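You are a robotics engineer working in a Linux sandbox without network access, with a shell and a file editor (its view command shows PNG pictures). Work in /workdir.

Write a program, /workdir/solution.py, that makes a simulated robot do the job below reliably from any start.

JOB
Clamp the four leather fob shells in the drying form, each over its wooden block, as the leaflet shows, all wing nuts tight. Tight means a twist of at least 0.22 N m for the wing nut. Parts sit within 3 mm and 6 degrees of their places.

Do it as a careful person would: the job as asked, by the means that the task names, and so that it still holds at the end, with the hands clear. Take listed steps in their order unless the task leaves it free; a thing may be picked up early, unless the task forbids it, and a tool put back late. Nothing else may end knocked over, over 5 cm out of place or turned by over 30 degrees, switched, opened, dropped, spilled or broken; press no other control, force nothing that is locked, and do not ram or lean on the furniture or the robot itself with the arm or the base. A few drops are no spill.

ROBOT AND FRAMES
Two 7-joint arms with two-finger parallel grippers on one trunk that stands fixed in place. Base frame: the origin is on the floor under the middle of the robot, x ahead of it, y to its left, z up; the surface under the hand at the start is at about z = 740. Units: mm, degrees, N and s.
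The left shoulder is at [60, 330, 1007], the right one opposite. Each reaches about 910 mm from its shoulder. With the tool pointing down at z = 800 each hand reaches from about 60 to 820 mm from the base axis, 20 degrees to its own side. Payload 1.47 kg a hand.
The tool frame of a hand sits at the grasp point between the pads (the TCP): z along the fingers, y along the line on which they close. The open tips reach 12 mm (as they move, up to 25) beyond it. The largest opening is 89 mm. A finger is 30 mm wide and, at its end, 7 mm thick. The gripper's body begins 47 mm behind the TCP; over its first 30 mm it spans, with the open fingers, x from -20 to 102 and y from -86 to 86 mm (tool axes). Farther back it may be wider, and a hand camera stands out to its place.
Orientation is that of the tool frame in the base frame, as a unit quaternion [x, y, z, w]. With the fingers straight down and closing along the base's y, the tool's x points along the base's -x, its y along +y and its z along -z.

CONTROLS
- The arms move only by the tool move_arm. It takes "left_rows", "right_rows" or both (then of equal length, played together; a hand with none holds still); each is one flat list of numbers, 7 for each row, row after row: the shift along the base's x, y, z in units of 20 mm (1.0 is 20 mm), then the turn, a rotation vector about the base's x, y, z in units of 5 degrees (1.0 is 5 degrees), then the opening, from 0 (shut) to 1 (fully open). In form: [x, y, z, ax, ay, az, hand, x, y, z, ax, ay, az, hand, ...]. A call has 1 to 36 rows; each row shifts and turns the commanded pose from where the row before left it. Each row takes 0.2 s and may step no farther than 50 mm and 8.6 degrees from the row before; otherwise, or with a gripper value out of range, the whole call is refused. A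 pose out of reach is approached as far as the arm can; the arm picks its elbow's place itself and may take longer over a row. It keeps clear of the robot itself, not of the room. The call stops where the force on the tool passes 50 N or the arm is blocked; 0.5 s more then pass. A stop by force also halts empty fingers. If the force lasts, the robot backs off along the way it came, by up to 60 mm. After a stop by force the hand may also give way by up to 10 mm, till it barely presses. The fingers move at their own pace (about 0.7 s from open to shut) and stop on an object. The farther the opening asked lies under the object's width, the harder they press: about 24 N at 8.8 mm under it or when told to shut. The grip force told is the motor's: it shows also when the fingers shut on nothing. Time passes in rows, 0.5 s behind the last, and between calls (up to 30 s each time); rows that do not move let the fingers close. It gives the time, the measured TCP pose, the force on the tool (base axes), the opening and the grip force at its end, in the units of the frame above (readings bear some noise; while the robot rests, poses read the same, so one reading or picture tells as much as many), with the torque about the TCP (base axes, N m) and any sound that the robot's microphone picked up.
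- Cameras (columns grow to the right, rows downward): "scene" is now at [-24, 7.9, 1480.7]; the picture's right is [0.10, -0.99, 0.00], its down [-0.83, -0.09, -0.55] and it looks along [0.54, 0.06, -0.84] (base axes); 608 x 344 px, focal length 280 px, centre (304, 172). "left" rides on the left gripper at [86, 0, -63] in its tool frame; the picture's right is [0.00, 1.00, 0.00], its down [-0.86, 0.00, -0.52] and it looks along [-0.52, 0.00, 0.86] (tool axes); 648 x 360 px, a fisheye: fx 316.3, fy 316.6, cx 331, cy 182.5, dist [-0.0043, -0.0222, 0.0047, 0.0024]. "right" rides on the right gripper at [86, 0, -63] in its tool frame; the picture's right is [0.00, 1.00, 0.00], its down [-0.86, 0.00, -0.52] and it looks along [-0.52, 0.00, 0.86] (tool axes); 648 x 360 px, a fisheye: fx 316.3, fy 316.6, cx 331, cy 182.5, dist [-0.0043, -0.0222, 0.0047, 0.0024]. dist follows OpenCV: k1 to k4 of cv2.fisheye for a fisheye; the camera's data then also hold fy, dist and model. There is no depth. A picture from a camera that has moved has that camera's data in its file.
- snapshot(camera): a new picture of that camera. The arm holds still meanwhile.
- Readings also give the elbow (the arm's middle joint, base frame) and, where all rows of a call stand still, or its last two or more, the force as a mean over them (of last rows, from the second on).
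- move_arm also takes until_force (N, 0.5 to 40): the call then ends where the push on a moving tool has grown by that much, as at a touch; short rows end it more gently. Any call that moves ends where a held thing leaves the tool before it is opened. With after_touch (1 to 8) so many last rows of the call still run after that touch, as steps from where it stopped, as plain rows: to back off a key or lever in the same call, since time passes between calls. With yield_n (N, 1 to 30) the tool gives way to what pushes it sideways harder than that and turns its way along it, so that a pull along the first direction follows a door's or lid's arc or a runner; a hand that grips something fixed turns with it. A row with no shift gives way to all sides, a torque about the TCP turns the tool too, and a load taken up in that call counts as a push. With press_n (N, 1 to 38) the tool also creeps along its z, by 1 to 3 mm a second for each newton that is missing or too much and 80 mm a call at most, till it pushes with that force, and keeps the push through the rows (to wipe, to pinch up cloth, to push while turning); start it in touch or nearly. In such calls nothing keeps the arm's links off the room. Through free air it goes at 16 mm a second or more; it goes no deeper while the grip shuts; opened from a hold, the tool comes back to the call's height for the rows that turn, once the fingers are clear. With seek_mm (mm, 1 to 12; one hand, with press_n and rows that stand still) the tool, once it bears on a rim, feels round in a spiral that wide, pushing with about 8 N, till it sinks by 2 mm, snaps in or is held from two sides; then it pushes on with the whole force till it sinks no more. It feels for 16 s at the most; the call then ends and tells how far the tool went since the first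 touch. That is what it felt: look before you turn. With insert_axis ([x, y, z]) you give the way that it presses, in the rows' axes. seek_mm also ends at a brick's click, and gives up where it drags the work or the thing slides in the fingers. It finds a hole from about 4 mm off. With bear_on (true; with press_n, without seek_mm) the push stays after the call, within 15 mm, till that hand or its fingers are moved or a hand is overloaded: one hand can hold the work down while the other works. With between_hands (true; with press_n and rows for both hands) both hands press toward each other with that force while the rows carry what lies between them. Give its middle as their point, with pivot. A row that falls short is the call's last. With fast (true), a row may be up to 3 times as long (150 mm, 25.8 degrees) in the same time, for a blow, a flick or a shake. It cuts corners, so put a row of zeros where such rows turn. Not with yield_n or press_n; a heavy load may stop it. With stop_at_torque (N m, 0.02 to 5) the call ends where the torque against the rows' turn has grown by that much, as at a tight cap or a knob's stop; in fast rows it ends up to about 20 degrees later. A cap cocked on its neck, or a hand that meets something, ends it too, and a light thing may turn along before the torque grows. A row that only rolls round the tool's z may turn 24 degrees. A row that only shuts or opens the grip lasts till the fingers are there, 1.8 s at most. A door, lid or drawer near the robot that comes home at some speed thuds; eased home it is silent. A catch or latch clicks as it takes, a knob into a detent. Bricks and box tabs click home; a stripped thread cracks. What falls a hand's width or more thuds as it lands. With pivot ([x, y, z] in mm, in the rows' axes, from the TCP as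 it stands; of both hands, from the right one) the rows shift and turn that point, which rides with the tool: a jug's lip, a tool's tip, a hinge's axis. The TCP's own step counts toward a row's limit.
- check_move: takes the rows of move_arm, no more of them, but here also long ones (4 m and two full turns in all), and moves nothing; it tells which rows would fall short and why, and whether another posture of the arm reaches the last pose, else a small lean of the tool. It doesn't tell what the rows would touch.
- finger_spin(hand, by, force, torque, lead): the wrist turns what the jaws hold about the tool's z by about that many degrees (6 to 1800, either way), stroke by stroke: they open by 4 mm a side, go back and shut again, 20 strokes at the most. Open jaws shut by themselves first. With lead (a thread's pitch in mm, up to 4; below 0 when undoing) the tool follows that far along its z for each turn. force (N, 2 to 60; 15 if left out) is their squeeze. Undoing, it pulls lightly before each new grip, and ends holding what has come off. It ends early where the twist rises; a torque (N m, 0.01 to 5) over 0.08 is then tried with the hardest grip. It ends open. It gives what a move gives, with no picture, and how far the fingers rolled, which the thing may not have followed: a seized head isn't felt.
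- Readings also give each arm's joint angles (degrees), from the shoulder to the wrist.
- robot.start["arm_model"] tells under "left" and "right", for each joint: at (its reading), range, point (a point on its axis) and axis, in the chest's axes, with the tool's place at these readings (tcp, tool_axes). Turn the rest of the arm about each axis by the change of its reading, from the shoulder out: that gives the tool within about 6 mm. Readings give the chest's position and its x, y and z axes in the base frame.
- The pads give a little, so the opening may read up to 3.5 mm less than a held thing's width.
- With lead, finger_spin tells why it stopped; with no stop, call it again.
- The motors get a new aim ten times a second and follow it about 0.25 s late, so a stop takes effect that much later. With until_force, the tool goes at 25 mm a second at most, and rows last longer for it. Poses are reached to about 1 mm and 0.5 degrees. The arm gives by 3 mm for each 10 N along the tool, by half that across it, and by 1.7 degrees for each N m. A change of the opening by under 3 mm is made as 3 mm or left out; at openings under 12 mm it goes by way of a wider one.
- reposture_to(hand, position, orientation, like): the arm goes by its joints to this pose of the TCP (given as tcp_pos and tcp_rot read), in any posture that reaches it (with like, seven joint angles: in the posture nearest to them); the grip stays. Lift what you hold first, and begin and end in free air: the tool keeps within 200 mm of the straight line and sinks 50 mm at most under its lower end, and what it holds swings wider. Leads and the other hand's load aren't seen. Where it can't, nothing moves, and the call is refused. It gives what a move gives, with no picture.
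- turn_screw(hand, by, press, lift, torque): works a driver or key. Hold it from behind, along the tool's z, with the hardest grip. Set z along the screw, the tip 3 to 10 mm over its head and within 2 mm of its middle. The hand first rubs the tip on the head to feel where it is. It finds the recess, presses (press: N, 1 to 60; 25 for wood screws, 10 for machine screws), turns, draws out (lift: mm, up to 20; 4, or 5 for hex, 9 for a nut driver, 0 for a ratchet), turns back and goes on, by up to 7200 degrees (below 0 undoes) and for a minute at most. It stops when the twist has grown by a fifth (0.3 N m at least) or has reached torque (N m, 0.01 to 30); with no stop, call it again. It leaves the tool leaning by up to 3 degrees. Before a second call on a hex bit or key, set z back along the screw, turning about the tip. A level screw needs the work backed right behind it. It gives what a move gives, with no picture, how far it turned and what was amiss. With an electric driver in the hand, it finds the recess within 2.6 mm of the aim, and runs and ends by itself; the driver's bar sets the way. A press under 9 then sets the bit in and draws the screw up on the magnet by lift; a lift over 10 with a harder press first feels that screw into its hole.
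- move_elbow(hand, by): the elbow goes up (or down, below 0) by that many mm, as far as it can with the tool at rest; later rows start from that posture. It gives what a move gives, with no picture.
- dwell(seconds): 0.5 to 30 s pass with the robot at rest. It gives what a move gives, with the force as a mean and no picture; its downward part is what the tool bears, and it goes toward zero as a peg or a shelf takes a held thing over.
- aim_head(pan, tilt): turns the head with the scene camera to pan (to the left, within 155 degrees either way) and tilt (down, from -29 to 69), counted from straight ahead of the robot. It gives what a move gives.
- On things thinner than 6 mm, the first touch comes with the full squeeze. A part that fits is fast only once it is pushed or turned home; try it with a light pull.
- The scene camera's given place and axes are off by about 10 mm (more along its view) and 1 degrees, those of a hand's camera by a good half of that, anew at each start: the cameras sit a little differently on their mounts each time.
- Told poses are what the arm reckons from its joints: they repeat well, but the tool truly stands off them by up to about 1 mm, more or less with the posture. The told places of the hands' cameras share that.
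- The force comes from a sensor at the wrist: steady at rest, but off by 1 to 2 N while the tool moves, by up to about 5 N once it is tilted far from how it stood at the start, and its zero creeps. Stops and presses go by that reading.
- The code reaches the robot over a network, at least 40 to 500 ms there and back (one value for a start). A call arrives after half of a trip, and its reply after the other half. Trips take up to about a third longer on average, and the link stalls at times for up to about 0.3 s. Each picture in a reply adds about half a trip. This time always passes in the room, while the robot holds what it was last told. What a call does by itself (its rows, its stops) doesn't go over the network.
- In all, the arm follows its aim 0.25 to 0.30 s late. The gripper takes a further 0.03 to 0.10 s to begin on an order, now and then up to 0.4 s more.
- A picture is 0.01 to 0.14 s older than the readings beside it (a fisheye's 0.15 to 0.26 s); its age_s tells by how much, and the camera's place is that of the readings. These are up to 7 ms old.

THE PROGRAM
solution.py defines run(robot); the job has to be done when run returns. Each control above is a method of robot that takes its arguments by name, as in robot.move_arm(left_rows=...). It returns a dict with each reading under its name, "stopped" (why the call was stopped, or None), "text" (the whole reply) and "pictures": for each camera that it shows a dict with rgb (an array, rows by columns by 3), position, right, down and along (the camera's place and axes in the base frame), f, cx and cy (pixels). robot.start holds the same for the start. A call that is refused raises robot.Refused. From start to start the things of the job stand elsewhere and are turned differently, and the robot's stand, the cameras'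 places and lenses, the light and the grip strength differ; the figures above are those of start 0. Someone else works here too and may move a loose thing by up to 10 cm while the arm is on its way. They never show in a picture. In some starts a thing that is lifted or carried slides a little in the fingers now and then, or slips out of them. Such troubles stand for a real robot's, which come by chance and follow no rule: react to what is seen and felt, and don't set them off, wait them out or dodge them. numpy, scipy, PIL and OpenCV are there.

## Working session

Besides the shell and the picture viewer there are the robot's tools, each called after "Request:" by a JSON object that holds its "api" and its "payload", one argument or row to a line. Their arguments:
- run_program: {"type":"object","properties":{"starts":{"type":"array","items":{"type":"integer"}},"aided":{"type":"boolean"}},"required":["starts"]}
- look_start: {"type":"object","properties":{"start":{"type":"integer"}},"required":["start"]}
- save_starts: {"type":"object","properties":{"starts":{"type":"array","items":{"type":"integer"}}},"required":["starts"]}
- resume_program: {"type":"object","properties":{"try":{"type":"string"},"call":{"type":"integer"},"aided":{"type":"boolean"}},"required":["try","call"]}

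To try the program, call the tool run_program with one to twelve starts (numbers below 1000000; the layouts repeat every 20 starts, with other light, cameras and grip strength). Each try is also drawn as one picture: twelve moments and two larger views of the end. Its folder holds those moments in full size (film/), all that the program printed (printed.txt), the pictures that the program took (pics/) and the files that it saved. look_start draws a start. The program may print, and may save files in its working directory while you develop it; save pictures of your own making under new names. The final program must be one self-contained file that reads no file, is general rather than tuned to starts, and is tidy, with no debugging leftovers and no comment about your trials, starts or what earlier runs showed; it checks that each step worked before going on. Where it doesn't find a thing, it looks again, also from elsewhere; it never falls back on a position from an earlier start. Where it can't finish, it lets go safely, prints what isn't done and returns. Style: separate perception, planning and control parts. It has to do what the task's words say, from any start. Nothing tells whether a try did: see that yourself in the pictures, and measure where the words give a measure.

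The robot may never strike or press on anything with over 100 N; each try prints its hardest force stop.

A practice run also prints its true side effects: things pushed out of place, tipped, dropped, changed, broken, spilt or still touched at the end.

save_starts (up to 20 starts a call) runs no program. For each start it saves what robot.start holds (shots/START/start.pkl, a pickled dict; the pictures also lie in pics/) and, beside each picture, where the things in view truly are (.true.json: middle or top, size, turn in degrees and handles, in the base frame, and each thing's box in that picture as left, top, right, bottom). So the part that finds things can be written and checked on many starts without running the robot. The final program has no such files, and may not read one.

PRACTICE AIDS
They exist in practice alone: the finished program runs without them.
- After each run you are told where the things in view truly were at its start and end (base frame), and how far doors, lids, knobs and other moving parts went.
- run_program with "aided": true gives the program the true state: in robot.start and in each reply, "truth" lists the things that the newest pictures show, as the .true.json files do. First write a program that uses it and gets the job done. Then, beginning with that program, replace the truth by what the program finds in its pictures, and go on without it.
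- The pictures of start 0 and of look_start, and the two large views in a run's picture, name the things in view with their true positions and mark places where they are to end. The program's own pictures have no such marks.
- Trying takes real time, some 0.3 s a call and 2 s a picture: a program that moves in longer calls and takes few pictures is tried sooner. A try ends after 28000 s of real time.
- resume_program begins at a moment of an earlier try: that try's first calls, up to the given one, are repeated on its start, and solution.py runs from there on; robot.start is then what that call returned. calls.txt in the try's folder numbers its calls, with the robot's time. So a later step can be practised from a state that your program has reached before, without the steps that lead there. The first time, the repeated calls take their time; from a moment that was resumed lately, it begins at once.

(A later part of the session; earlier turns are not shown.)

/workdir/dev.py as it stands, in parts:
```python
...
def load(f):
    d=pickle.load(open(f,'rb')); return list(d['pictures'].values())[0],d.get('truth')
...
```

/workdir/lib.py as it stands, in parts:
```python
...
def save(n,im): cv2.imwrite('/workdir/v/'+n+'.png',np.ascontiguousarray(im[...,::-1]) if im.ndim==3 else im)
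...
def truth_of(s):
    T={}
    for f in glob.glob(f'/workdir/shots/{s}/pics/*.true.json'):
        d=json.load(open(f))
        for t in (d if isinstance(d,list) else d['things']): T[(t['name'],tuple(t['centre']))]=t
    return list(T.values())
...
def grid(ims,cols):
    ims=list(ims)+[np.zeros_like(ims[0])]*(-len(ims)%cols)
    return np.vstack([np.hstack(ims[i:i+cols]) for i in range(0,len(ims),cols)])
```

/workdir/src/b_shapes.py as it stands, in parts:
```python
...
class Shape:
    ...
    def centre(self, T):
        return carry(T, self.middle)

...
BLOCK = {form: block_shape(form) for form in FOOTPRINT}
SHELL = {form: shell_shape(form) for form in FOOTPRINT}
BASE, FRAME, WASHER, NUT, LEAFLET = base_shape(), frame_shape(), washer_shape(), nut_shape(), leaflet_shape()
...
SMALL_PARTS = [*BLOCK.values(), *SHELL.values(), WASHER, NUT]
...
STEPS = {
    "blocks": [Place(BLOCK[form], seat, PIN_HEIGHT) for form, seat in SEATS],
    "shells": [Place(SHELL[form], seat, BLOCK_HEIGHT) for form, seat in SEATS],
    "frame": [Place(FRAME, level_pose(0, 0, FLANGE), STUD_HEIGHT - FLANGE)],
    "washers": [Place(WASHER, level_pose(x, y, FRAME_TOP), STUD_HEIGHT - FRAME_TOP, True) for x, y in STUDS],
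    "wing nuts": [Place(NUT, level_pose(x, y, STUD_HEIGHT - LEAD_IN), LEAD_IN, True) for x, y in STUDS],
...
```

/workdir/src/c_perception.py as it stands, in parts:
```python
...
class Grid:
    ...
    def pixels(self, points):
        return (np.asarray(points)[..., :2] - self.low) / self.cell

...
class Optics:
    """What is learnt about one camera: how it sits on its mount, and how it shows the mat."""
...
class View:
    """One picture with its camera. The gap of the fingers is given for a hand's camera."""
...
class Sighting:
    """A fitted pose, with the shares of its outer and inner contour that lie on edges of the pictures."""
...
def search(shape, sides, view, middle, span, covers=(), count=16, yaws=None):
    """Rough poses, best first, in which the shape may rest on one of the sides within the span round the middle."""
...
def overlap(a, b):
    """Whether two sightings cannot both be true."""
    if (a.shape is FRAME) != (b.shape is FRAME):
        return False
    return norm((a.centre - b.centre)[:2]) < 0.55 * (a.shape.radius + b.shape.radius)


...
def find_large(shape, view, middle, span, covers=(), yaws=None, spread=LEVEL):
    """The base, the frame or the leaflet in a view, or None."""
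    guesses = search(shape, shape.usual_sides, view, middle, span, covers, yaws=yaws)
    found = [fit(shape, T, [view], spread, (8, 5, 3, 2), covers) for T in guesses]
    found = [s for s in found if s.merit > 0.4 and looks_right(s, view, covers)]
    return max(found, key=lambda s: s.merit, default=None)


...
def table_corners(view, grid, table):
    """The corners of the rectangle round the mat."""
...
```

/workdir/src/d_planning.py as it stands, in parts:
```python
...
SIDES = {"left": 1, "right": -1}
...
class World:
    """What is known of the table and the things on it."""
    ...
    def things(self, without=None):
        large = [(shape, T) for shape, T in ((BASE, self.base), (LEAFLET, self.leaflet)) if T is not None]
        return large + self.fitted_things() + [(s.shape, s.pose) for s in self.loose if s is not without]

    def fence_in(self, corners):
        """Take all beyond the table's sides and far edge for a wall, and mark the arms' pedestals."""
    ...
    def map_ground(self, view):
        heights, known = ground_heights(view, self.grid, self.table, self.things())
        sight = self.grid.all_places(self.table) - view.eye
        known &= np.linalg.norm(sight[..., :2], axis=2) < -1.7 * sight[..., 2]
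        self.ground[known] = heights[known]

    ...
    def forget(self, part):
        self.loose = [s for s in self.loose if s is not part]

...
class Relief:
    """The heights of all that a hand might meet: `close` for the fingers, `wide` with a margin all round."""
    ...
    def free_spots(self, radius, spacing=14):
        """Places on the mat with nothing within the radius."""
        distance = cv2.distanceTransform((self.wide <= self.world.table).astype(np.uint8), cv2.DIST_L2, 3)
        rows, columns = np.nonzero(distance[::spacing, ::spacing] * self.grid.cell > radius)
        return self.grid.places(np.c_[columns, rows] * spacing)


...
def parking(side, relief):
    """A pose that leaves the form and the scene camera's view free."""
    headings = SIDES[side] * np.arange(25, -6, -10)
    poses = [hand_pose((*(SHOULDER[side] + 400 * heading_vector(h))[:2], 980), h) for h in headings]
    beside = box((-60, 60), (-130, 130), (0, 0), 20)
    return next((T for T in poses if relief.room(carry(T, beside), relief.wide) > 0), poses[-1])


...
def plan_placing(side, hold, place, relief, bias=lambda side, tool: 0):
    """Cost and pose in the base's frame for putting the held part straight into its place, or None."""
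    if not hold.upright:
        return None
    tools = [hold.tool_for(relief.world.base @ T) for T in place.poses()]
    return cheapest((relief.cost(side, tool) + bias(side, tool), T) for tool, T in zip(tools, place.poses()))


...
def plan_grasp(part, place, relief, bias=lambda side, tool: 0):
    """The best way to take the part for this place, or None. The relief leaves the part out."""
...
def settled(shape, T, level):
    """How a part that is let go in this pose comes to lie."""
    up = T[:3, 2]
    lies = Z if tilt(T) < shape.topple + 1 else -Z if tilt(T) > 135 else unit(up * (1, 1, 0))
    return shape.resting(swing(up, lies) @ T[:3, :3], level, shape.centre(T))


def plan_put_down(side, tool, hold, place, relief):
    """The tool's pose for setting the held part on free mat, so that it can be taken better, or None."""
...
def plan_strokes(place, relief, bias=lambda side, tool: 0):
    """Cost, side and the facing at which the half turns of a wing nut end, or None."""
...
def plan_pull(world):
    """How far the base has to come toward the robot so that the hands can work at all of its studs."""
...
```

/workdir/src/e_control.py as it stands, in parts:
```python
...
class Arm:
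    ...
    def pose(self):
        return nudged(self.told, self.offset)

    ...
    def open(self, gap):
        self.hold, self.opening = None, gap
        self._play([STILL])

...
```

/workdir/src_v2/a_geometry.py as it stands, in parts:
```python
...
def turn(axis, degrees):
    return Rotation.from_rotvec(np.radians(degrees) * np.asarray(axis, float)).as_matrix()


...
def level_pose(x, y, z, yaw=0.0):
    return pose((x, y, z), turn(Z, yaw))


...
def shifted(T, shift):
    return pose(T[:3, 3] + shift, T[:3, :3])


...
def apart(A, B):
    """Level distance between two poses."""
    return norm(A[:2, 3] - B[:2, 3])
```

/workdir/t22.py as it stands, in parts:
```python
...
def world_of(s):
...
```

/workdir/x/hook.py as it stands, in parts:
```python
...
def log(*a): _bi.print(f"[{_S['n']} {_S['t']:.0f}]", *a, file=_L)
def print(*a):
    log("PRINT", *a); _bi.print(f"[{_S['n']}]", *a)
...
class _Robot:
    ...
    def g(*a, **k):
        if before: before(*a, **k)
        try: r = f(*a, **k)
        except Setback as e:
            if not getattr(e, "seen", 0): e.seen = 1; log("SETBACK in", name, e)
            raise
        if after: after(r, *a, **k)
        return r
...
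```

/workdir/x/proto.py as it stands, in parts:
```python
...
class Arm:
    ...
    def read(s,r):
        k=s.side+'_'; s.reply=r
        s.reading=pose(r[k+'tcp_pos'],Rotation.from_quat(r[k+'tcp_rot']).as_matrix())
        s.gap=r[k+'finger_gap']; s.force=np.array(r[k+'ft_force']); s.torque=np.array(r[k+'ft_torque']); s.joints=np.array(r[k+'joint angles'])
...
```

```bash
cd /workdir && for d in runs/01[345]_start*; do s=${d##*start}; echo "$((s%20)) $d $(grep -m2 'reposture' $d/log.txt | sed -e 's/.*hand.: .\(.\)[a-z]*.} \(\[[^]]*\]\).*/\1 \2/' | tr '\n' ' ') $(grep -m1 calibrate $d/log.txt | cut -d' ' -f3-10) $(grep -m1 'form True' $d/log.txt | sed -e 's/.*\] \(\[[^]]*\] yaw [-0-9.]*\).*/\1/')"; done | sort -n | awk '!s[$1]++'; cat t22.py | head -60
```

```text
0 runs/013_start100 l [446.5 433.4 980.3] r [ 422.9 -499.   979.6]  calibrate frame c[330.8 -25.8 757.8] yaw 82.9 tilt [544.7 -43.1 754.7] yaw -94.5
1 runs/013_start101 l [458.1 365.  979.5] r [ 422.4 -499.5  979.6]  calibrate frame c[283.1 -89.3 759.8] yaw 86.5 tilt [ 477.2 -104.6  753.9] yaw -85.7
2 runs/013_start102 l [458.7 295.1 980. ] r [ 458.7 -365.3  979.7]  calibrate frame c[288.8  45.  759.2] yaw [476.6  32.8 755.1] yaw -83.8
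3 runs/013_start103 l [422.  499.6 979.5] r [ 458.1 -364.7  980. ]  calibrate frame c[381.7  59.8 758.6] yaw 96.2 [590.5  52.6 753.6] yaw -89.4
4 runs/013_start104 l [422.2 499.6 979.7] r [ 458.5 -365.1  980. ]  calibrate frame c[431.1  95.6 758.1] yaw 87.6 [630.  102.2 755.1] yaw -94.2
5 runs/013_start105 l [446.3 433.7 980.2] r [ 421.9 -499.8  980. ]  calibrate frame c[488.  -32.4 758.4] yaw 86.7 [679.7 -19.1 753.6] yaw -97.2
6 runs/013_start106 l [422.  498.7 979.7] r [ 458.3 -365.   980.2]  calibrate frame c[325.2  70.2 758.7] yaw 85.8 [514.   63.2 754.4] yaw -87.3
7 runs/013_start107 l [422.2 499.1 979.5] r [ 458.  -364.8  979.8]  calibrate frame c[399.1  56.  757.9] yaw [591.4  45.9 755. ] yaw -95.3
8 runs/013_start108 l [422.8 499.  980. ] r [ 458.3 -365.3  979.9]  calibrate frame c[374.2  67.9 757.3] yaw 85.8 [591.7  69.3 754.3] yaw -96.8
9 runs/013_start109 l [422.2 499.2 979.4] r [ 458.4 -364.9  979.7]  calibrate frame c[331.4  48.7 757.8] yaw 90.6 [544.   68.6 754.8] yaw -84.3
10 runs/013_start110 l [446.1 433.9 979.6] r [ 422.6 -498.8  980.3]  calibrate frame c[385.  -21.3 757.7] yaw 88.1 [597.8 -60.6 754.8] yaw -88.0
11 runs/013_start111 l [422.7 499.6 980. ] r [ 458.4 -365.   979.7]  calibrate frame c[298.9  84.1 758.9] yaw 91.7 [471.6  45.1 754.3] yaw -94.5
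12 runs/015_start112 l [458.  365.5 979.9] r [ 422.6 -499.   979.7]  calibrate frame c[346.  -79.8 759.3] yaw 90.1 [ 515.8 -102.3  756. ] yaw -95.6
13 runs/015_start113 l [422.7 499.6 980.1] r [ 458.8 -365.2  979.8]  calibrate frame c[294.1 103.5 757. ] yaw 90.7 [476.7  55.9 754.4] yaw -95.2
14 runs/015_start114 l [422.4 499.4 979.5] r [ 458.3 -295.2  980.1]  calibrate frame c[421.7  92.6 758.3] yaw 91.3 [613.1  91.1 753. ] yaw -90.6
15 runs/015_start115 l [446.7 434.2 980.1] r [ 422.1 -499.2  979.6]  calibrate frame c[359.1 -48.6 759.6] yaw 86.5 tilt [544.  -28.8 755.5] yaw -96.7
16 runs/015_start116 l [422.  499.2 979.7] r [ 458.3 -364.9  980.6]  calibrate frame c[326.2  83.8 758.1] yaw 94.3 [521.3  77.7 754.5] yaw -91.7
17 runs/015_start117 l [422.4 499.3 979.7] r [ 458.2 -364.7  980. ]  calibrate frame c[326.5  58.6 757.3] yaw 86.5 [533.   80.6 755.3] yaw -89.1
18 runs/015_start118 l [422.3 499.2 980.4] r [ 446.2 -433.5  979.6]  calibrate frame c[351.6  -9.  758.9] yaw [534.8  -4.7 754.2] yaw -87.6
19 runs/015_start119 l [422.8 498.7 979.3] r [ 446.5 -433.8  980.4]  calibrate frame c[415.4  50.  758.4] yaw [588.1  66.1 754.9] yaw -89.3
from lib import *
import re
NAME={'oval form block':BLOCK['oval'],'square form block':BLOCK['square'],'oval leather shell':SHELL['oval'],'square leather shell':SHELL['square'],'clamp frame':FRAME,'brass washer':WASHER,'wing nut':NUT}
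def tr(s):
    if not 1<=s<=12: return truth_of(s)
    t=pickle.load(open(f'v/truth{s+20}.pk','rb')); return list(t.values()) if isinstance(t,dict) else t
def world_of(s):
    w=World(); t=tr(s); b=[x for x in t if x['name']=='drying form base'][0]
    w.base=level_pose(*b['centre'][:2],756,b['yaw'])
    v=load_view(f'runs/009_start{s+20}/scene.pkl',Optics()); v.gap=None
    w.fence_in(table_corners(v,w.grid,740))
    for x in t:
        if x['name'] in NAME:
            sh=NAME[x['name']]; R=turn(Z,x['yaw'])@turn(X,x['tilt']); T=pose(0,R); T=shifted(T,np.array(x['centre'])-sh.centre(T))
            if x['tilt']>35: T=sh.resting(R,x['foot_top_z'][0],x['centre'])
            w.loose.append(Sighting(sh,T,1,1,1))
    w.leaflet=find_large(LEAFLET,v,(800,0,740),400,w.things(),yaws=(-40,41),spread=(25,25,3,.1,1,6)).pose
    w.map_ground(v)
    return w
if __name__=='__main__':
  for s in map(int,sys.argv[1:]):
    cur='left'; w=world_of(s); t0=time.time(); pull=plan_pull(w); w.base=shifted(w.base,-X*pull); print('layout',s,'pull',pull,'t %.1f'%(time.time()-t0))
    for name,places in STEPS.items():
        out=[]
        for pl in places:
            c=[p for p in w.loose if p.shape is pl.shape]
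            if not c: continue
            part=c[0]; t0=time.time()
            for k in range(4):
                rel=Relief(w,part); g=plan_grasp(part,pl,rel,lambda sd,T:12*(sd!=cur)); cur=g.side if g else cur
                if g is None: out.append('NONE%s'%part.centre); break
                out.append('%s tw%d l%d w%.0f/%.0f d%d'%(g.side[0],twist_of(g.side,g.tool),np.degrees(np.arctan2(g.hold.grip[0,2],-g.hold.grip[2,2])),g.hold.width,g.opening,g.detours))
                w.forget(part)
                if g.detours==0:
                    c,L=plan_placing(g.side,g.hold,pl,rel); goal=g.hold.tool_for(w.base@L)
                    r=route(g.side,shifted(g.tool,Z*20),shifted(goal,Z*(pl.entry+20)),np.vstack([g.hold.points,finger_points(g.hold.width)]),rel)
                    out[-1]+=' ->tw%d c%.0f n%d z%d'%(twist_of(g.side,goal),c,len(r),max(T[2,3] for T in r)); w.fitted[pl]=L; break
                goal=plan_put_down(g.side,g.tool,g.hold,pl,rel)
                if goal is None: out.append('NOPUT'); break
                r=route(g.side,shifted(g.tool,Z*20),shifted(goal,Z*20),np.vstack([g.hold.points,finger_points(g.hold.width)]),rel)
                out[-1]+=' put%s tw%d lean%d tilt%d n%d z%d'%(goal[:3,3].round(),twist_of(g.side,goal),tilt(goal)*-1+180,tilt(goal@g.hold.grip),len(r),max(T[2,3] for T in r))
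                part=Sighting(part.shape,settled(part.shape,goal@g.hold.grip,740),1,1,1); w.loose.append(part)
            out[-1]+=' %.1fs'%(time.time()-t0)
        print('  ',name,' | '.join(o for o in out if name=='wing nuts' or not re.match(r'. tw\S+ l0 .* d0 .* c[0-4] ',o)))
    rel=Relief(w); print('   strokes',[(lambda p:p and (p[1][0],round(p[0]),round(wrap(p[2]-bearing(p[1],carry(w.base,pl.pose[:3,3]))))))(plan_strokes(pl,rel)) for pl in STEPS['wing nuts']],[parking(sd,rel)[:2,3].round().tolist() for sd in SIDES])
```

```bash
cd /workdir && cat > t31.py <<'EOF'
from t22 import *
ims=[]
for s in range(20):
    w=world_of(s); rel=Relief(w)
    print(s,[len(rel.free_spots(r)) for r in (41,51,50,64)],SHELL['square'].radius,BLOCK['square'].radius)
    if s in (2,5,14,11):
        im=np.clip((rel.wide-740)*5,0,255).astype(np.uint8); im=np.dstack([im]*3)
        for r,c in ((41,(0,90,0)),(50,(0,0,255)),(66,(255,0,0))):
            for p in rel.free_spots(r): cv2.circle(im,tuple(np.round(w.grid.pixels(p)).astype(int).tolist()),3,c,-1)
        ims.append(np.rot90(im[130:610,:400])[:, ::-1])
save('a',grid(ims,2))
EOF
python3 t31.py; grep -A4 "== put_down" runs/015_start125/log.txt | cut -c1-120 | head -40
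```

```text
[259 471] == put_down square shell [-45. -34.] real 1139
[260 475]    . move_arm l 14  [564.3 495.5 781. ] tw 100.1 ln 0.6 gap 38.9 F [0.0, -0.5, -0.6] T [0.05, -0.01, 0.01] q [
[261 476]    . move_elbo l 0 {'hand': 'left', 'by': 150} [564.5 495.2 781.5] tw 100.1 ln 0.7 gap 38.9 F [0.4, -0.1, -0.5
[262 478]    . move_arm l 6 {'until_force': 3} [563.3 495.7 767.1] tw 100.0 ln 0.8 gap 38.9 F [0.4, -0.3, -0.2] T [0.05,
[263 480]    . move_arm l 1  [563.3 495.7 767. ] tw 100.0 ln 0.8 gap 49.9 F [0.3, -0.3, -0.8] T [0.03, 0.03, 0.0] q [ -2
--
[300 568] == put_down square shell [-45. -34.] real 1520
[301 571]    . move_arm l 11  [811.8 290.4 793.9] tw 139.6 ln 20.1 gap 38.9 F [0.4, -0.1, -0.1] T [0.0, 0.06, 0.01] q [ 
[302 573]    . move_arm l 6 {'until_force': 3} [812.2 290.4 779.5] tw 139.5 ln 20.0 gap 38.9 F [0.2, 0.0, 0.3] T [0.0, 0
[303 574]    . move_arm l 1  [812.1 290.4 779.5] tw 139.5 ln 20.0 gap 49.9 F [0.0, 0.0, 0.0] T [-0.01, 0.02, 0.01] q [  
[304 576]    . move_arm l 5  [812.2 290.5 823.9] tw 139.5 ln 20.0 gap 49.9 F [0.3, 0.0, -0.5] T [-0.02, 0.02, 0.0] q [  
--
[324 605] == put_down square shell [-45. -34.] real 1593
[324 605] PRINT Stopping, as there is no room to put the square shell down.
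[324 605] == withdraw real 1593
[324 605] == put_down square shell [45. 34.] real 1593
[324 605] PRINT The hands may not be clear, as there is no room to put the square shell down.
[324 605] PRINT Not done: 1 of 4 shells not fitted.
[324 605] PRINT Not done: 1 of 1 frame not fitted.
[324 605] PRINT Not done: 4 of 4 washers not fitted.Traceback (most recent call last):
  File "/workdir/t31.py", line 4, in <module>
    w=world_of(s); rel=Relief(w)
  File "/workdir/t22.py", line 10, in world_of
    v=load_view(f'runs/009_start{s+20}/scene.pkl',Optics()); v.gap=None
  File "/workdir/lib.py", line 25, in load_view
    d=pickle.load(open(f,'rb')); p=list(d['pictures'].values())[0]
                  ~~~~^^^^^^^^
FileNotFoundError: [Errno 2] No such file or directory: 'runs/009_start20/scene.pkl'
```

View /workdir/v/a.png

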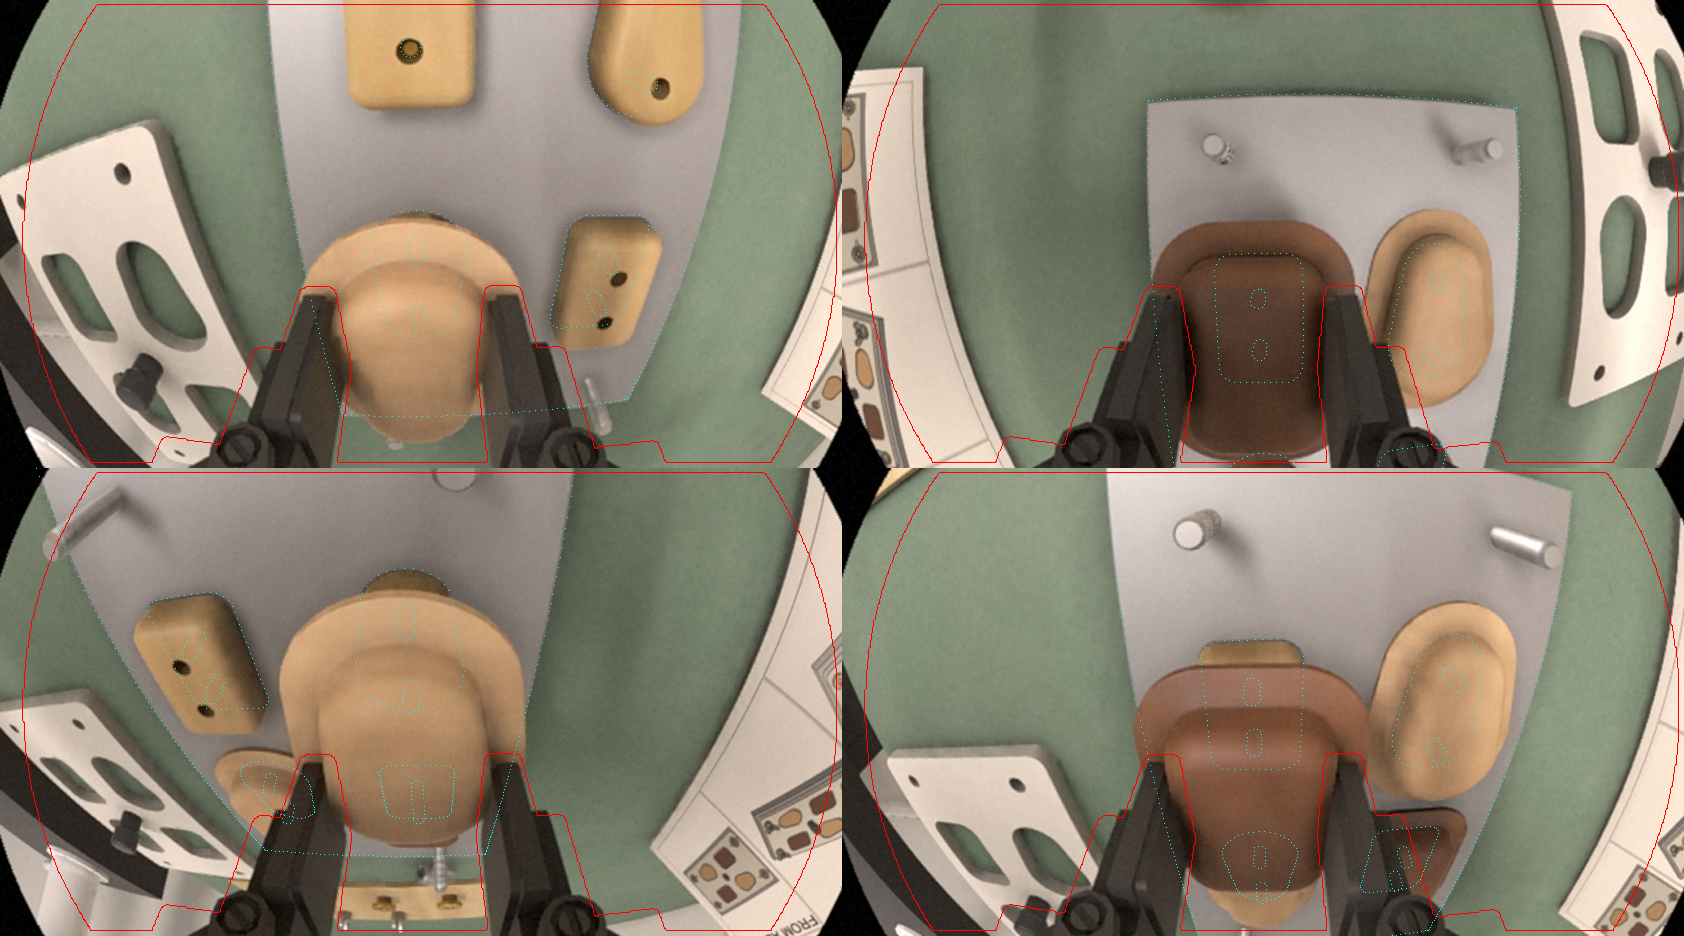

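```bash
cd /workdir && ls shots | tr '\n' ' '; ls runs/015_start114/pics | head -12; ls runs/015_start114; ls v/*.pk | tr '\n' ' '; python3 -c "
from lib import *
for s in range(20): print(s,len(truth_of(s)),end='; ')
"; head -c 1500 runs/015_start114/printed.txt
```

```text
0 1 10 11 12 13 14 15 16 17 18 19 2 3 4 5 6 7 8 9 000_left.json
000_left.png
000_right.json
000_right.png
000_scene.json
000_scene.png
005_scene.json
005_scene.png
008_right.json
008_right.png
012_right.json
012_right.png
calls.txt
film
film.png
log.txt
look1008.pk
look1018.pk
look102.pk
look1027.pk
look1036.pk
look1045.pk
look105.pk
look107.pk
look109.pk
look116.pk
look12.pk
look121.pk
look124.pk
look126.pk
look128.pk
look130.pk
look138.pk
look14.pk
look142.pk
look145.pk
look147.pk
look149.pk
look156.pk
look160.pk
look163.pk
look165.pk
look167.pk
look175.pk
look179.pk
look182.pk
look184.pk
look186.pk
look192.pk
look196.pk
look199.pk
look20.pk
look201.pk
look203.pk
look205.pk
look211.pk
look214.pk
look217.pk
look219.pk
look223.pk
look225.pk
look23.pk
look230.pk
look232.pk
look234.pk
look240.pk
look248.pk
look25.pk
look251.pk
look255.pk
look257.pk
look263.pk
look269.pk
look27.pk
look272.pk
look280.pk
look282.pk
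look288.pk
look295.pk
look298.pk
look300.pk
look302.pk
look309.pk
look312.pk
look315.pk
look317.pk
look320.pk
look322.pk
look328.pk
look33.pk
look334.pk
look337.pk
look340.pk
look35.pk
look356.pk
look37.pk
look372.pk
look388.pk
look39.pk
look399.pk
look401.pk
look412.pk
look414.pk
look416.pk
look432.pk
look434.pk
look436.pk
look45.pk
look466.pk
look468.pk
look47.pk
look481.pk
look483.pk
look49.pk
look492.pk
look502.pk
look504.pk
look508.pk
look51.pk
look511.pk
look514.pk
look530.pk
look54.pk
look546.pk
look56.pk
look562.pk
look580.pk
look582.pk
look594.pk
look596.pk
look6.pk
look609.pk
look611.pk
look617.pk
look620.pk
look623.pk
look626.pk
look63.pk
look642.pk
look658.pk
look67.pk
look674.pk
look686.pk
look688.pk
look70.pk
look704.pk
look706.pk
look712.pk
look715.pk
look718.pk
look72.pk
look721.pk
look737.pk
look74.pk
look753.pk
look769.pk
look785.pk
look790.pk
look80.pk
look806.pk
look812.pk
look817.pk
look828.pk
look834.pk
look84.pk
look850.pk
look855.pk
look866.pk
look87.pk
look872.pk
look884.pk
look9.pk
look90.pk
look902.pk
look919.pk
look92.pk
look935.pk
look944.pk
look956.pk
look965.pk
look978.pk
look98.pk
look988.pk
look999.pk
pics
printed.txt
solution.py
v/truth21.pk v/truth22.pk v/truth23.pk v/truth24.pk v/truth25.pk v/truth26.pk v/truth27.pk v/truth28.pk v/truth29.pk v/truth30.pk v/truth31.pk v/truth32.pk 0 16; 1 16; 2 16; 3 16; 4 16; 5 16; 6 16; 7 16; 8 16; 9 16; 10 16; 11 16; 12 16; 13 16; 14 16; 15 16; 16 16; 17 16; 18 16; 19 16; [408] Trying again, as the left arm fell short.
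[424] Trying again, as the left arm fell short.
[454] Trying again, as the left arm fell short.
[476] Trying again, as the left arm fell short.
[1051] The shells are clamped and all wing nuts are tight.
```

```bash
cd /workdir && cat > t32.py <<'EOF'
"""Offline planning over all layouts, from the logs of earlier runs."""
from lib import *
import re
from multiprocessing import Pool
SH={s.name:s for s in SMALL_PARTS+[FRAME]}
def nums(t): return [float(x) for x in t.split()]
def folder(l):
    c=[d for d in sorted(glob.glob('runs/01[345]_start*')) if int(d.split('start')[1])%20==l]
    return max(c,key=lambda d:(len(set(re.findall(r'== install (.*) real',open(d+'/log.txt').read()))),d))
def world_of(l):
    d=folder(l); txt=open(d+'/log.txt').read(); w=World()
    f=sorted(glob.glob(d+'/pics/*scene.png'))[1]; p=json.load(open(f[:-4]+'.json')); p['rgb']=cv2.imread(f)[...,::-1].copy()
    v=View(p,Optics()); w.fence_in(table_corners(v,w.grid,740))
    m=re.search(r'form True \[[^]]*\] \[([^]]*)\] yaw (\S+)',txt); w.base=level_pose(*nums(m[1])[:2],756,float(m[2]))
    count={}; want={'frame':1,'washer':4,'wing nut':4}
    for blk in txt.split('== install')[1:]:
        m=re.search(r'identify .*? -> (.*?) c\[([^]]*)\] yaw (\S+) tilt (\S+)',blk)
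        if not m: continue
        sh=SH[m[1]]; c=np.array(nums(m[2])); R=turn(Z,float(m[3]))@turn(X,float(m[4])); T=pose(0,R); T=shifted(T,c-sh.centre(T))
        s=Sighting(sh,T,1,1,1)
        if not any(overlap(s,o) for o in w.loose) and count.get(m[1],0)<want.get(m[1],2): w.loose.append(s); count[m[1]]=count.get(m[1],0)+1
    w.leaflet=find_large(LEAFLET,v,w.base[:3,3]+(250,0,-16),350,w.things()[:1],yaws=(-40,41),spread=(25,25,3,.1,1,6)).pose
    w.map_ground(v)
    if hasattr(w,'parking'): w.parking={sd:parking(sd,Relief(w)) for sd in SIDES}
    return w
def sim(s):
    res=[]
    cur='left'; w=world_of(s); pull=plan_pull(w); w.base=shifted(w.base,-X*pull); rel=Relief(w)
    res.append(f'layout {s} parts {len(w.loose)} pull {pull} spots {[len(rel.free_spots(r)) for r in (41,50,64)]} park {[parking(sd,rel)[:2,3].round().tolist() for sd in SIDES]}')
    for name,places in STEPS.items():
        out=[]
        for pl in places:
            c=[p for p in w.loose if p.shape is pl.shape]
            if not c: continue
            part=min(c,key=lambda p:apart(p.pose,w.base)); o=''
            for k in range(4):
                rel=Relief(w,part); g=plan_grasp(part,pl,rel,lambda sd,T:4*(sd!=cur)); cur=g.side if g else cur
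                if g is None: o+=' NONE%s'%part.centre; w.forget(part); break
                o+=g.side[0]+str(g.detours)
                w.forget(part)
                if g.detours==0:
                    c,L=plan_placing(g.side,g.hold,pl,rel); o+='(%.0f)'%g.cost; w.fitted[pl]=L; break
                goal=plan_put_down(g.side,g.tool,g.hold,pl,rel)
                if goal is None: o+='NOPUT'; break
                part=Sighting(part.shape,settled(part.shape,goal@g.hold.grip,740),1,1,1); w.loose.append(part)
            out.append(o)
        res.append(' '.join(out))
    rel=Relief(w); res.append(str([(lambda p:p and p[1][0]+str(round(p[0])))(plan_strokes(pl,rel)) for pl in STEPS['wing nuts']]))
    return res[0]+'\n      '+' | '.join(res[1:])
if __name__=='__main__':
    cv2.setNumThreads(1)
    with Pool(os.cpu_count()) as p:
        for r in p.imap(sim,[int(a) for a in sys.argv[1:]] or range(20)): print(r,flush=True)
EOF
nproc; time python3 t32.py
```

```text
2
layout 0 parts 17 pull 0 spots [88, 80, 53] park [[446.0, 434.0], [423.0, -499.0]]
      l0(1) l0(2) l0(4) l0(2) | l0(1) l0(3) l0(16) l0(5) | l0(1) | r0(5) r0(2) r0(6) r0(7) | r1r0(0) r0(3) r1r0(1) r0(1) | ['r0', 'r0', 'l0', 'l0']
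layout 1 parts 17 pull 0 spots [87, 65, 50] park [[458.0, 365.0], [423.0, -499.0]]
      l0(4) l0(3) l0(4) l0(2) | l0(1) l0(2) l0(7) l0(7) | r0(9) | r0(2) r0(5) r0(7) r0(7) | r0(2) r1r0(1) r1r0(2) r0(0) | ['r2', 'l0', 'l1', 'l0']
layout 2 parts 17 pull 0 spots [98, 77, 44] park [[423.0, 499.0], [458.0, -365.0]]
      l0(3) l0(7) l0(5) l0(20) | l0(2) l0(5) l0(17) l0(1) | l0(3) | l0(1) l0(1) l0(0) r0(11) | r0(3) r3r1r0(0) r1r0(1) r0(0) | ['r0', 'r0', 'l0', 'l0']
layout 3 parts 16 pull 0 spots [106, 78, 59] park [[423.0, 499.0], [458.0, -365.0]]
      l0(4) l0(1) l0(0) l0(4) | l0(0) l0(2) l0(15) l0(2) | l0(2) | r0(4) r0(5) r0(2) l0(4) | r0(5) r0(6) r1r0(0) | ['r0', 'l0', 'l0', 'l0']
layout 4 parts 17 pull 0 spots [109, 89, 64] park [[423.0, 499.0], [458.0, -365.0]]
      l0(4) l0(2) l0(0) l0(0) | l0(0) l0(1) l0(3) l0(1) | l0(1) | r0(7) l0(9) l0(0) l0(0) | r0(8) l0(19) l1r0(14) r1r1r1r1 | ['r3', 'l0', 'r0', 'l0']
layout 5 parts 8 pull 30 spots [104, 77, 58] park [[446.0, 434.0], [446.0, -434.0]]
      l0(1) r0(22) l0(16) l0(3) | l0(1) l0(21) l0(12) l0(1) |  |  |  | ['r0', 'l0', 'r0', 'l6']
layout 6 parts 17 pull 0 spots [106, 87, 63] park [[423.0, 499.0], [458.0, -365.0]]
      l0(2) l0(2) l0(7) l0(4) | l0(1) l0(1) l0(7) l0(5) | l0(3) | r0(5) r0(2) l0(4) l0(0) | l1r0(4) r0(2) r0(3) r1r0(14) | ['l0', 'r0', 'l0', 'l0']
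layout 7 parts 17 pull 0 spots [99, 86, 58] park [[423.0, 499.0], [458.0, -365.0]]
      l0(7) l0(1) l0(9) r0(6) | l0(4) l0(1) l0(1) l0(3) | l0(1) | r0(4) r0(7) r0(2) l0(4) | r0(4) r0(8) r1r0(1) r1r0(18) | ['r0', 'l0', 'l0', 'l0']
layout 8 parts 17 pull 0 spots [79, 67, 38] park [[423.0, 499.0], [458.0, -365.0]]
      l0(2) l0(1) l0(3) l0(4) | l0(0) l0(0) l0(2) l0(2) | l0(2) | r0(4) l0(11) l0(0) l0(0) | r1r0(2) r1r0(15) r0(1) r0(42) | ['r0', 'l0', 'l0', 'l0']
layout 9 parts 17 pull 0 spots [98, 79, 50] park [[423.0, 499.0], [458.0, -365.0]]
      l0(1) l0(2) l0(19) l0(8) | l0(1) l0(7) l0(9) l0(5) | l0(2) | r0(4) r0(2) l0(4) l0(0) | l1r0(4) r0(2) r0(3) r1r0(15) | ['r0', 'l0', 'l0', 'l0']
layout 10 parts 17 pull 0 spots [112, 98, 69] park [[446.0, 434.0], [423.0, -499.0]]
      r0(8) r0(10) r0(0) l0(8) | l0(1) l0(16) l0(3) l0(2) | l0(1) | r0(4) r0(1) r0(3) r0(10) | r0(1) r1r0(0) r0(2) r3r1r0(8) | ['r0', 'r0', 'r0', 'l0']
layout 11 parts 17 pull 0 spots [105, 80, 55] park [[423.0, 499.0], [458.0, -365.0]]
      l0(8) l0(3) l0(1) l0(19) | l0(2) l0(1) l0(3) l0(6) | l0(5) | l0(1) l0(1) l0(0) r0(12) | l1NOPUT r0(4) r0(2) r0(4) | ['l0', 'r0', 'l0', 'l0']
layout 12 parts 17 pull 0 spots [90, 80, 58] park [[458.0, 365.0], [423.0, -499.0]]
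      r0(8) r0(2) l0(7) l0(1) | l0(1) l0(6) l0(4) l0(1) | l0(0) | r0(5) r0(2) r0(5) r0(6) | r1r0(1) r1r0(6) r0(0) r0(0) | ['r0', 'r0', 'r1', 'l0']
layout 13 parts 17 pull 0 spots [101, 78, 48] park [[423.0, 499.0], [458.0, -365.0]]
      l0(6) l0(7) l0(3) l0(4) | l0(2) l0(2) l0(18) l0(8) | r0(4) | r0(2) r0(4) l0(4) r0(13) | r0(3) r0(4) r3r1r0(0) r1r0(2) | ['l0', 'r0', 'l0', 'l0']
layout 14 parts 17 pull 0 spots [78, 64, 41] park [[423.0, 499.0], [458.0, -295.0]]
      l0(0) l0(1) l0(1) l0(2) | l0(0) l0(1) l0(18) l0(3) | l0(1) | r0(5) l0(11) l0(0) l0(0) | r0(6) l0(19) r1r0(1) r1r0(26) | ['r1', 'l0', 'l0', 'l0']
layout 15 parts 17 pull 0 spots [100, 77, 51] park [[446.0, 434.0], [423.0, -499.0]]
      l0(4) l0(4) l0(4) l0(3) | l0(1) l0(0) l0(5) l0(5) | l0(0) | r0(5) r0(2) r0(4) r0(7) | r1r0(0) r0(3) r0(0) r3r1r0(2) | ['r0', 'r0', 'l0', 'l0']
layout 16 parts 17 pull 0 spots [113, 90, 68] park [[423.0, 499.0], [458.0, -365.0]]
      l0(1) l0(1) l0(4) l0(3) | l0(1) l0(0) l0(2) l0(4) | l0(3) | r0(5) r0(2) l0(4) l0(0) | r1r0(4) r0(2) r0(3) r1r0(17) | ['r0', 'l0', 'l0', 'l0']
layout 17 parts 17 pull 0 spots [81, 72, 50] park [[423.0, 499.0], [458.0, -365.0]]
      l0(5) l0(2) l0(3) l0(4) | l0(1) l0(0) l0(4) l0(4) | l0(3) | r0(5) r0(2) l0(4) l0(0) | l1l0(0) r0(6)  NONE[192.6 174.2 747.6] r1r0(15) | ['l0', 'l0', 'l0', 'l0']
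layout 18 parts 17 pull 0 spots [103, 81, 72] park [[423.0, 499.0], [446.0, -434.0]]
      r0(7) r0(2) l0(6) l0(2) | l0(1) l0(6) l0(10) l0(5) | l0(1) | r0(5) r0(2) r0(5) r0(8) |  NONE[ 631.8 -187.7  748.4] r0(1) r0(3) r1r0(2) | ['r0', 'r0', 'l0', 'l0']
layout 19 parts 17 pull 0 spots [120, 108, 77] park [[423.0, 499.0], [446.0, -434.0]]
      l0(4) l0(2) l0(1) l0(4) | l0(0) l0(0) l0(9) l0(3) | l0(1) | r0(4) r0(8) r0(2) l0(4) | l1r0(4) r0(8) r0(2) l1r0(28) | ['r0', 'l0', 'r0', 'l0']
real	0m26.784s
user	0m50.808s
sys	0m0.701s
```

```bash
cd /workdir && for s in 112 116 122; do echo "--- $s"; python3 - <<EOF
import re
L=open('runs/015_start$s/log.txt').read().split('== wring')[1:]
for b in L:
    out=[re.match(r' wing nut (\[.*?\])',b)[1]]
    for l in b.split('\n'):
        m=re.search(r'move_arm . 1  .* gap (\S+) F (\[.*?\]) T \[.*, (\S+)\]',l)
        if m and float(m[1])<12: out.append('close %s F%s'%(m[3],m[2].replace(' ','')))
        m=re.search(r'strain (\S+) -> (\S+)',l)
        if m: out.append('%.0f>%s'%(-float(m[1]),m[2]))
    print(' '.join(out))
EOF
done
```

```text
--- 112
[108.  45.] close 0.04 F[0.9,-0.7,0.5] 5>0.15 16>0.24 7>0.22 9>0.32
[-108.  -45.] close 0.02 F[-0.1,0.5,0.6] 5>0.10 20>0.20 11>0.21 10>0.31 3>0.24 7>0.26 6>0.39
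[108. -45.] close 0.01 F[0.1,-0.5,0.4] 5>0.03 20>0.05 20>0.14 17>0.34
[-108.   45.] close -0.01 F[1.3,0.3,0.3] 5>0.02 20>0.13 16>0.20 10>0.35
[108.  45.] close 0.08 F[1.5,-1.9,0.6] 5>0.34
[-108.  -45.] close -0.02 F[0.7,-0.6,0.2] 5>0.12 18>0.35
[108. -45.] close 0.23 F[0.2,-0.1,1.0] 5>0.52
[-108.   45.] close 0.1 F[1.8,0.9,0.5] 5>0.28 4>0.32
[108.  45.] close 0.07 F[0.4,-0.8,1.3] 5>0.43
[-108.  -45.] close 0.02 F[0.2,-0.9,0.3] 5>0.25 8>0.31 3>0.45
[108. -45.] close 0.26 F[-1.6,-1.4,0.3] 5>0.68
[-108.   45.] close 0.12 F[-0.6,-0.8,1.8] 5>0.27 6>0.32 3>0.36
[108.  45.] close 0.19 F[-0.1,-1.4,0.0] 5>0.54
[-108.  -45.] close 0.18 F[-1.9,-2.5,1.2] 5>0.37
[108. -45.] close 0.3 F[-1.0,-0.4,0.5] 5>0.76
[-108.   45.] close 0.14 F[1.5,0.7,0.3] 5>0.37
--- 116
[108.  45.] close 0.02 F[2.6,-1.0,0.5] 5>0.17 16>0.19 14>0.27 6>0.45
[-108.  -45.] close -0.01 F[0.1,0.6,0.8] 5>0.10 20>0.14 18>0.19 14>0.30 4>0.32 3>0.39
[108. -45.] close 0.01 F[-0.5,1.2,0.4] 5>0.02 20>0.04 20>0.27 close 0.09 F[1.0,-1.0,0.5] 6>0.17 16>0.35
[-108.   45.] close 0.02 F[2.6,2.3,0.5] 5>0.05 20>0.09 20>0.29 4>0.27 6>0.38
[108.  45.] close 0.21 F[0.5,-0.9,0.4] 5>0.41
[-108.  -45.] close 0.05 F[-0.1,-1.2,0.3] 5>0.14 17>0.22 10>0.43
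[108. -45.] close 0.25 F[0.7,-0.1,0.6] 5>0.63
[-108.   45.] close 0.15 F[0.2,1.8,0.3] 5>0.29 4>0.27 6>0.29 4>0.45
[108.  45.] close 0.24 F[1.5,-0.7,0.0] 5>0.59
[-108.  -45.] close 0.07 F[0.0,-0.6,0.2] 5>0.37
[108. -45.] close 0.33 F[-0.5,0.0,0.7] 5>0.75
[-108.   45.] close 0.15 F[0.1,0.6,0.2] 5>0.29 4>0.45
--- 122
[108.  45.] close 0.04 F[0.4,-1.7,-0.1] 5>0.16 14>0.27 4>0.28 4>0.38
[-108.  -45.] close 0.0 F[-0.4,0.1,-0.6] 5>0.09 20>0.13 17>0.14 16>0.31 close 0.07 F[0.7,-1.5,-0.5] 3>0.16 14>0.28 4>0.33
[108. -45.] close 0.0 F[-0.6,-1.3,-0.5] 5>0.03 20>0.10 20>0.31 close 0.06 F[0.1,-0.2,-0.6] 3>0.31 3>0.35
[-108.   45.] close -0.05 F[0.4,0.2,-0.4] 5>0.00 20>-0.03 20>0.13 16>0.18 12>0.37
[108.  45.] close 0.14 F[1.9,-1.9,-0.2] 5>0.40
[-108.  -45.] close 0.0 F[0.9,-0.1,-0.3] 5>0.17 13>0.12 17>0.45
[108. -45.] close 0.14 F[0.2,-1.3,-0.4] 5>0.56
[-108.   45.] close 0.02 F[-1.9,-2.1,0.9] 5>0.26 6>0.25 6>0.34
[108.  45.] close 0.18 F[1.1,-1.5,-0.4] 5>0.56
[-108.  -45.] close 0.13 F[-1.9,0.7,-0.4] 5>0.36
[108. -45.] close 0.49 F[-0.2,-1.3,-0.4] 5>0.65
[-108.   45.] close 0.08 F[-0.5,-0.4,0.4] 5>0.36
```

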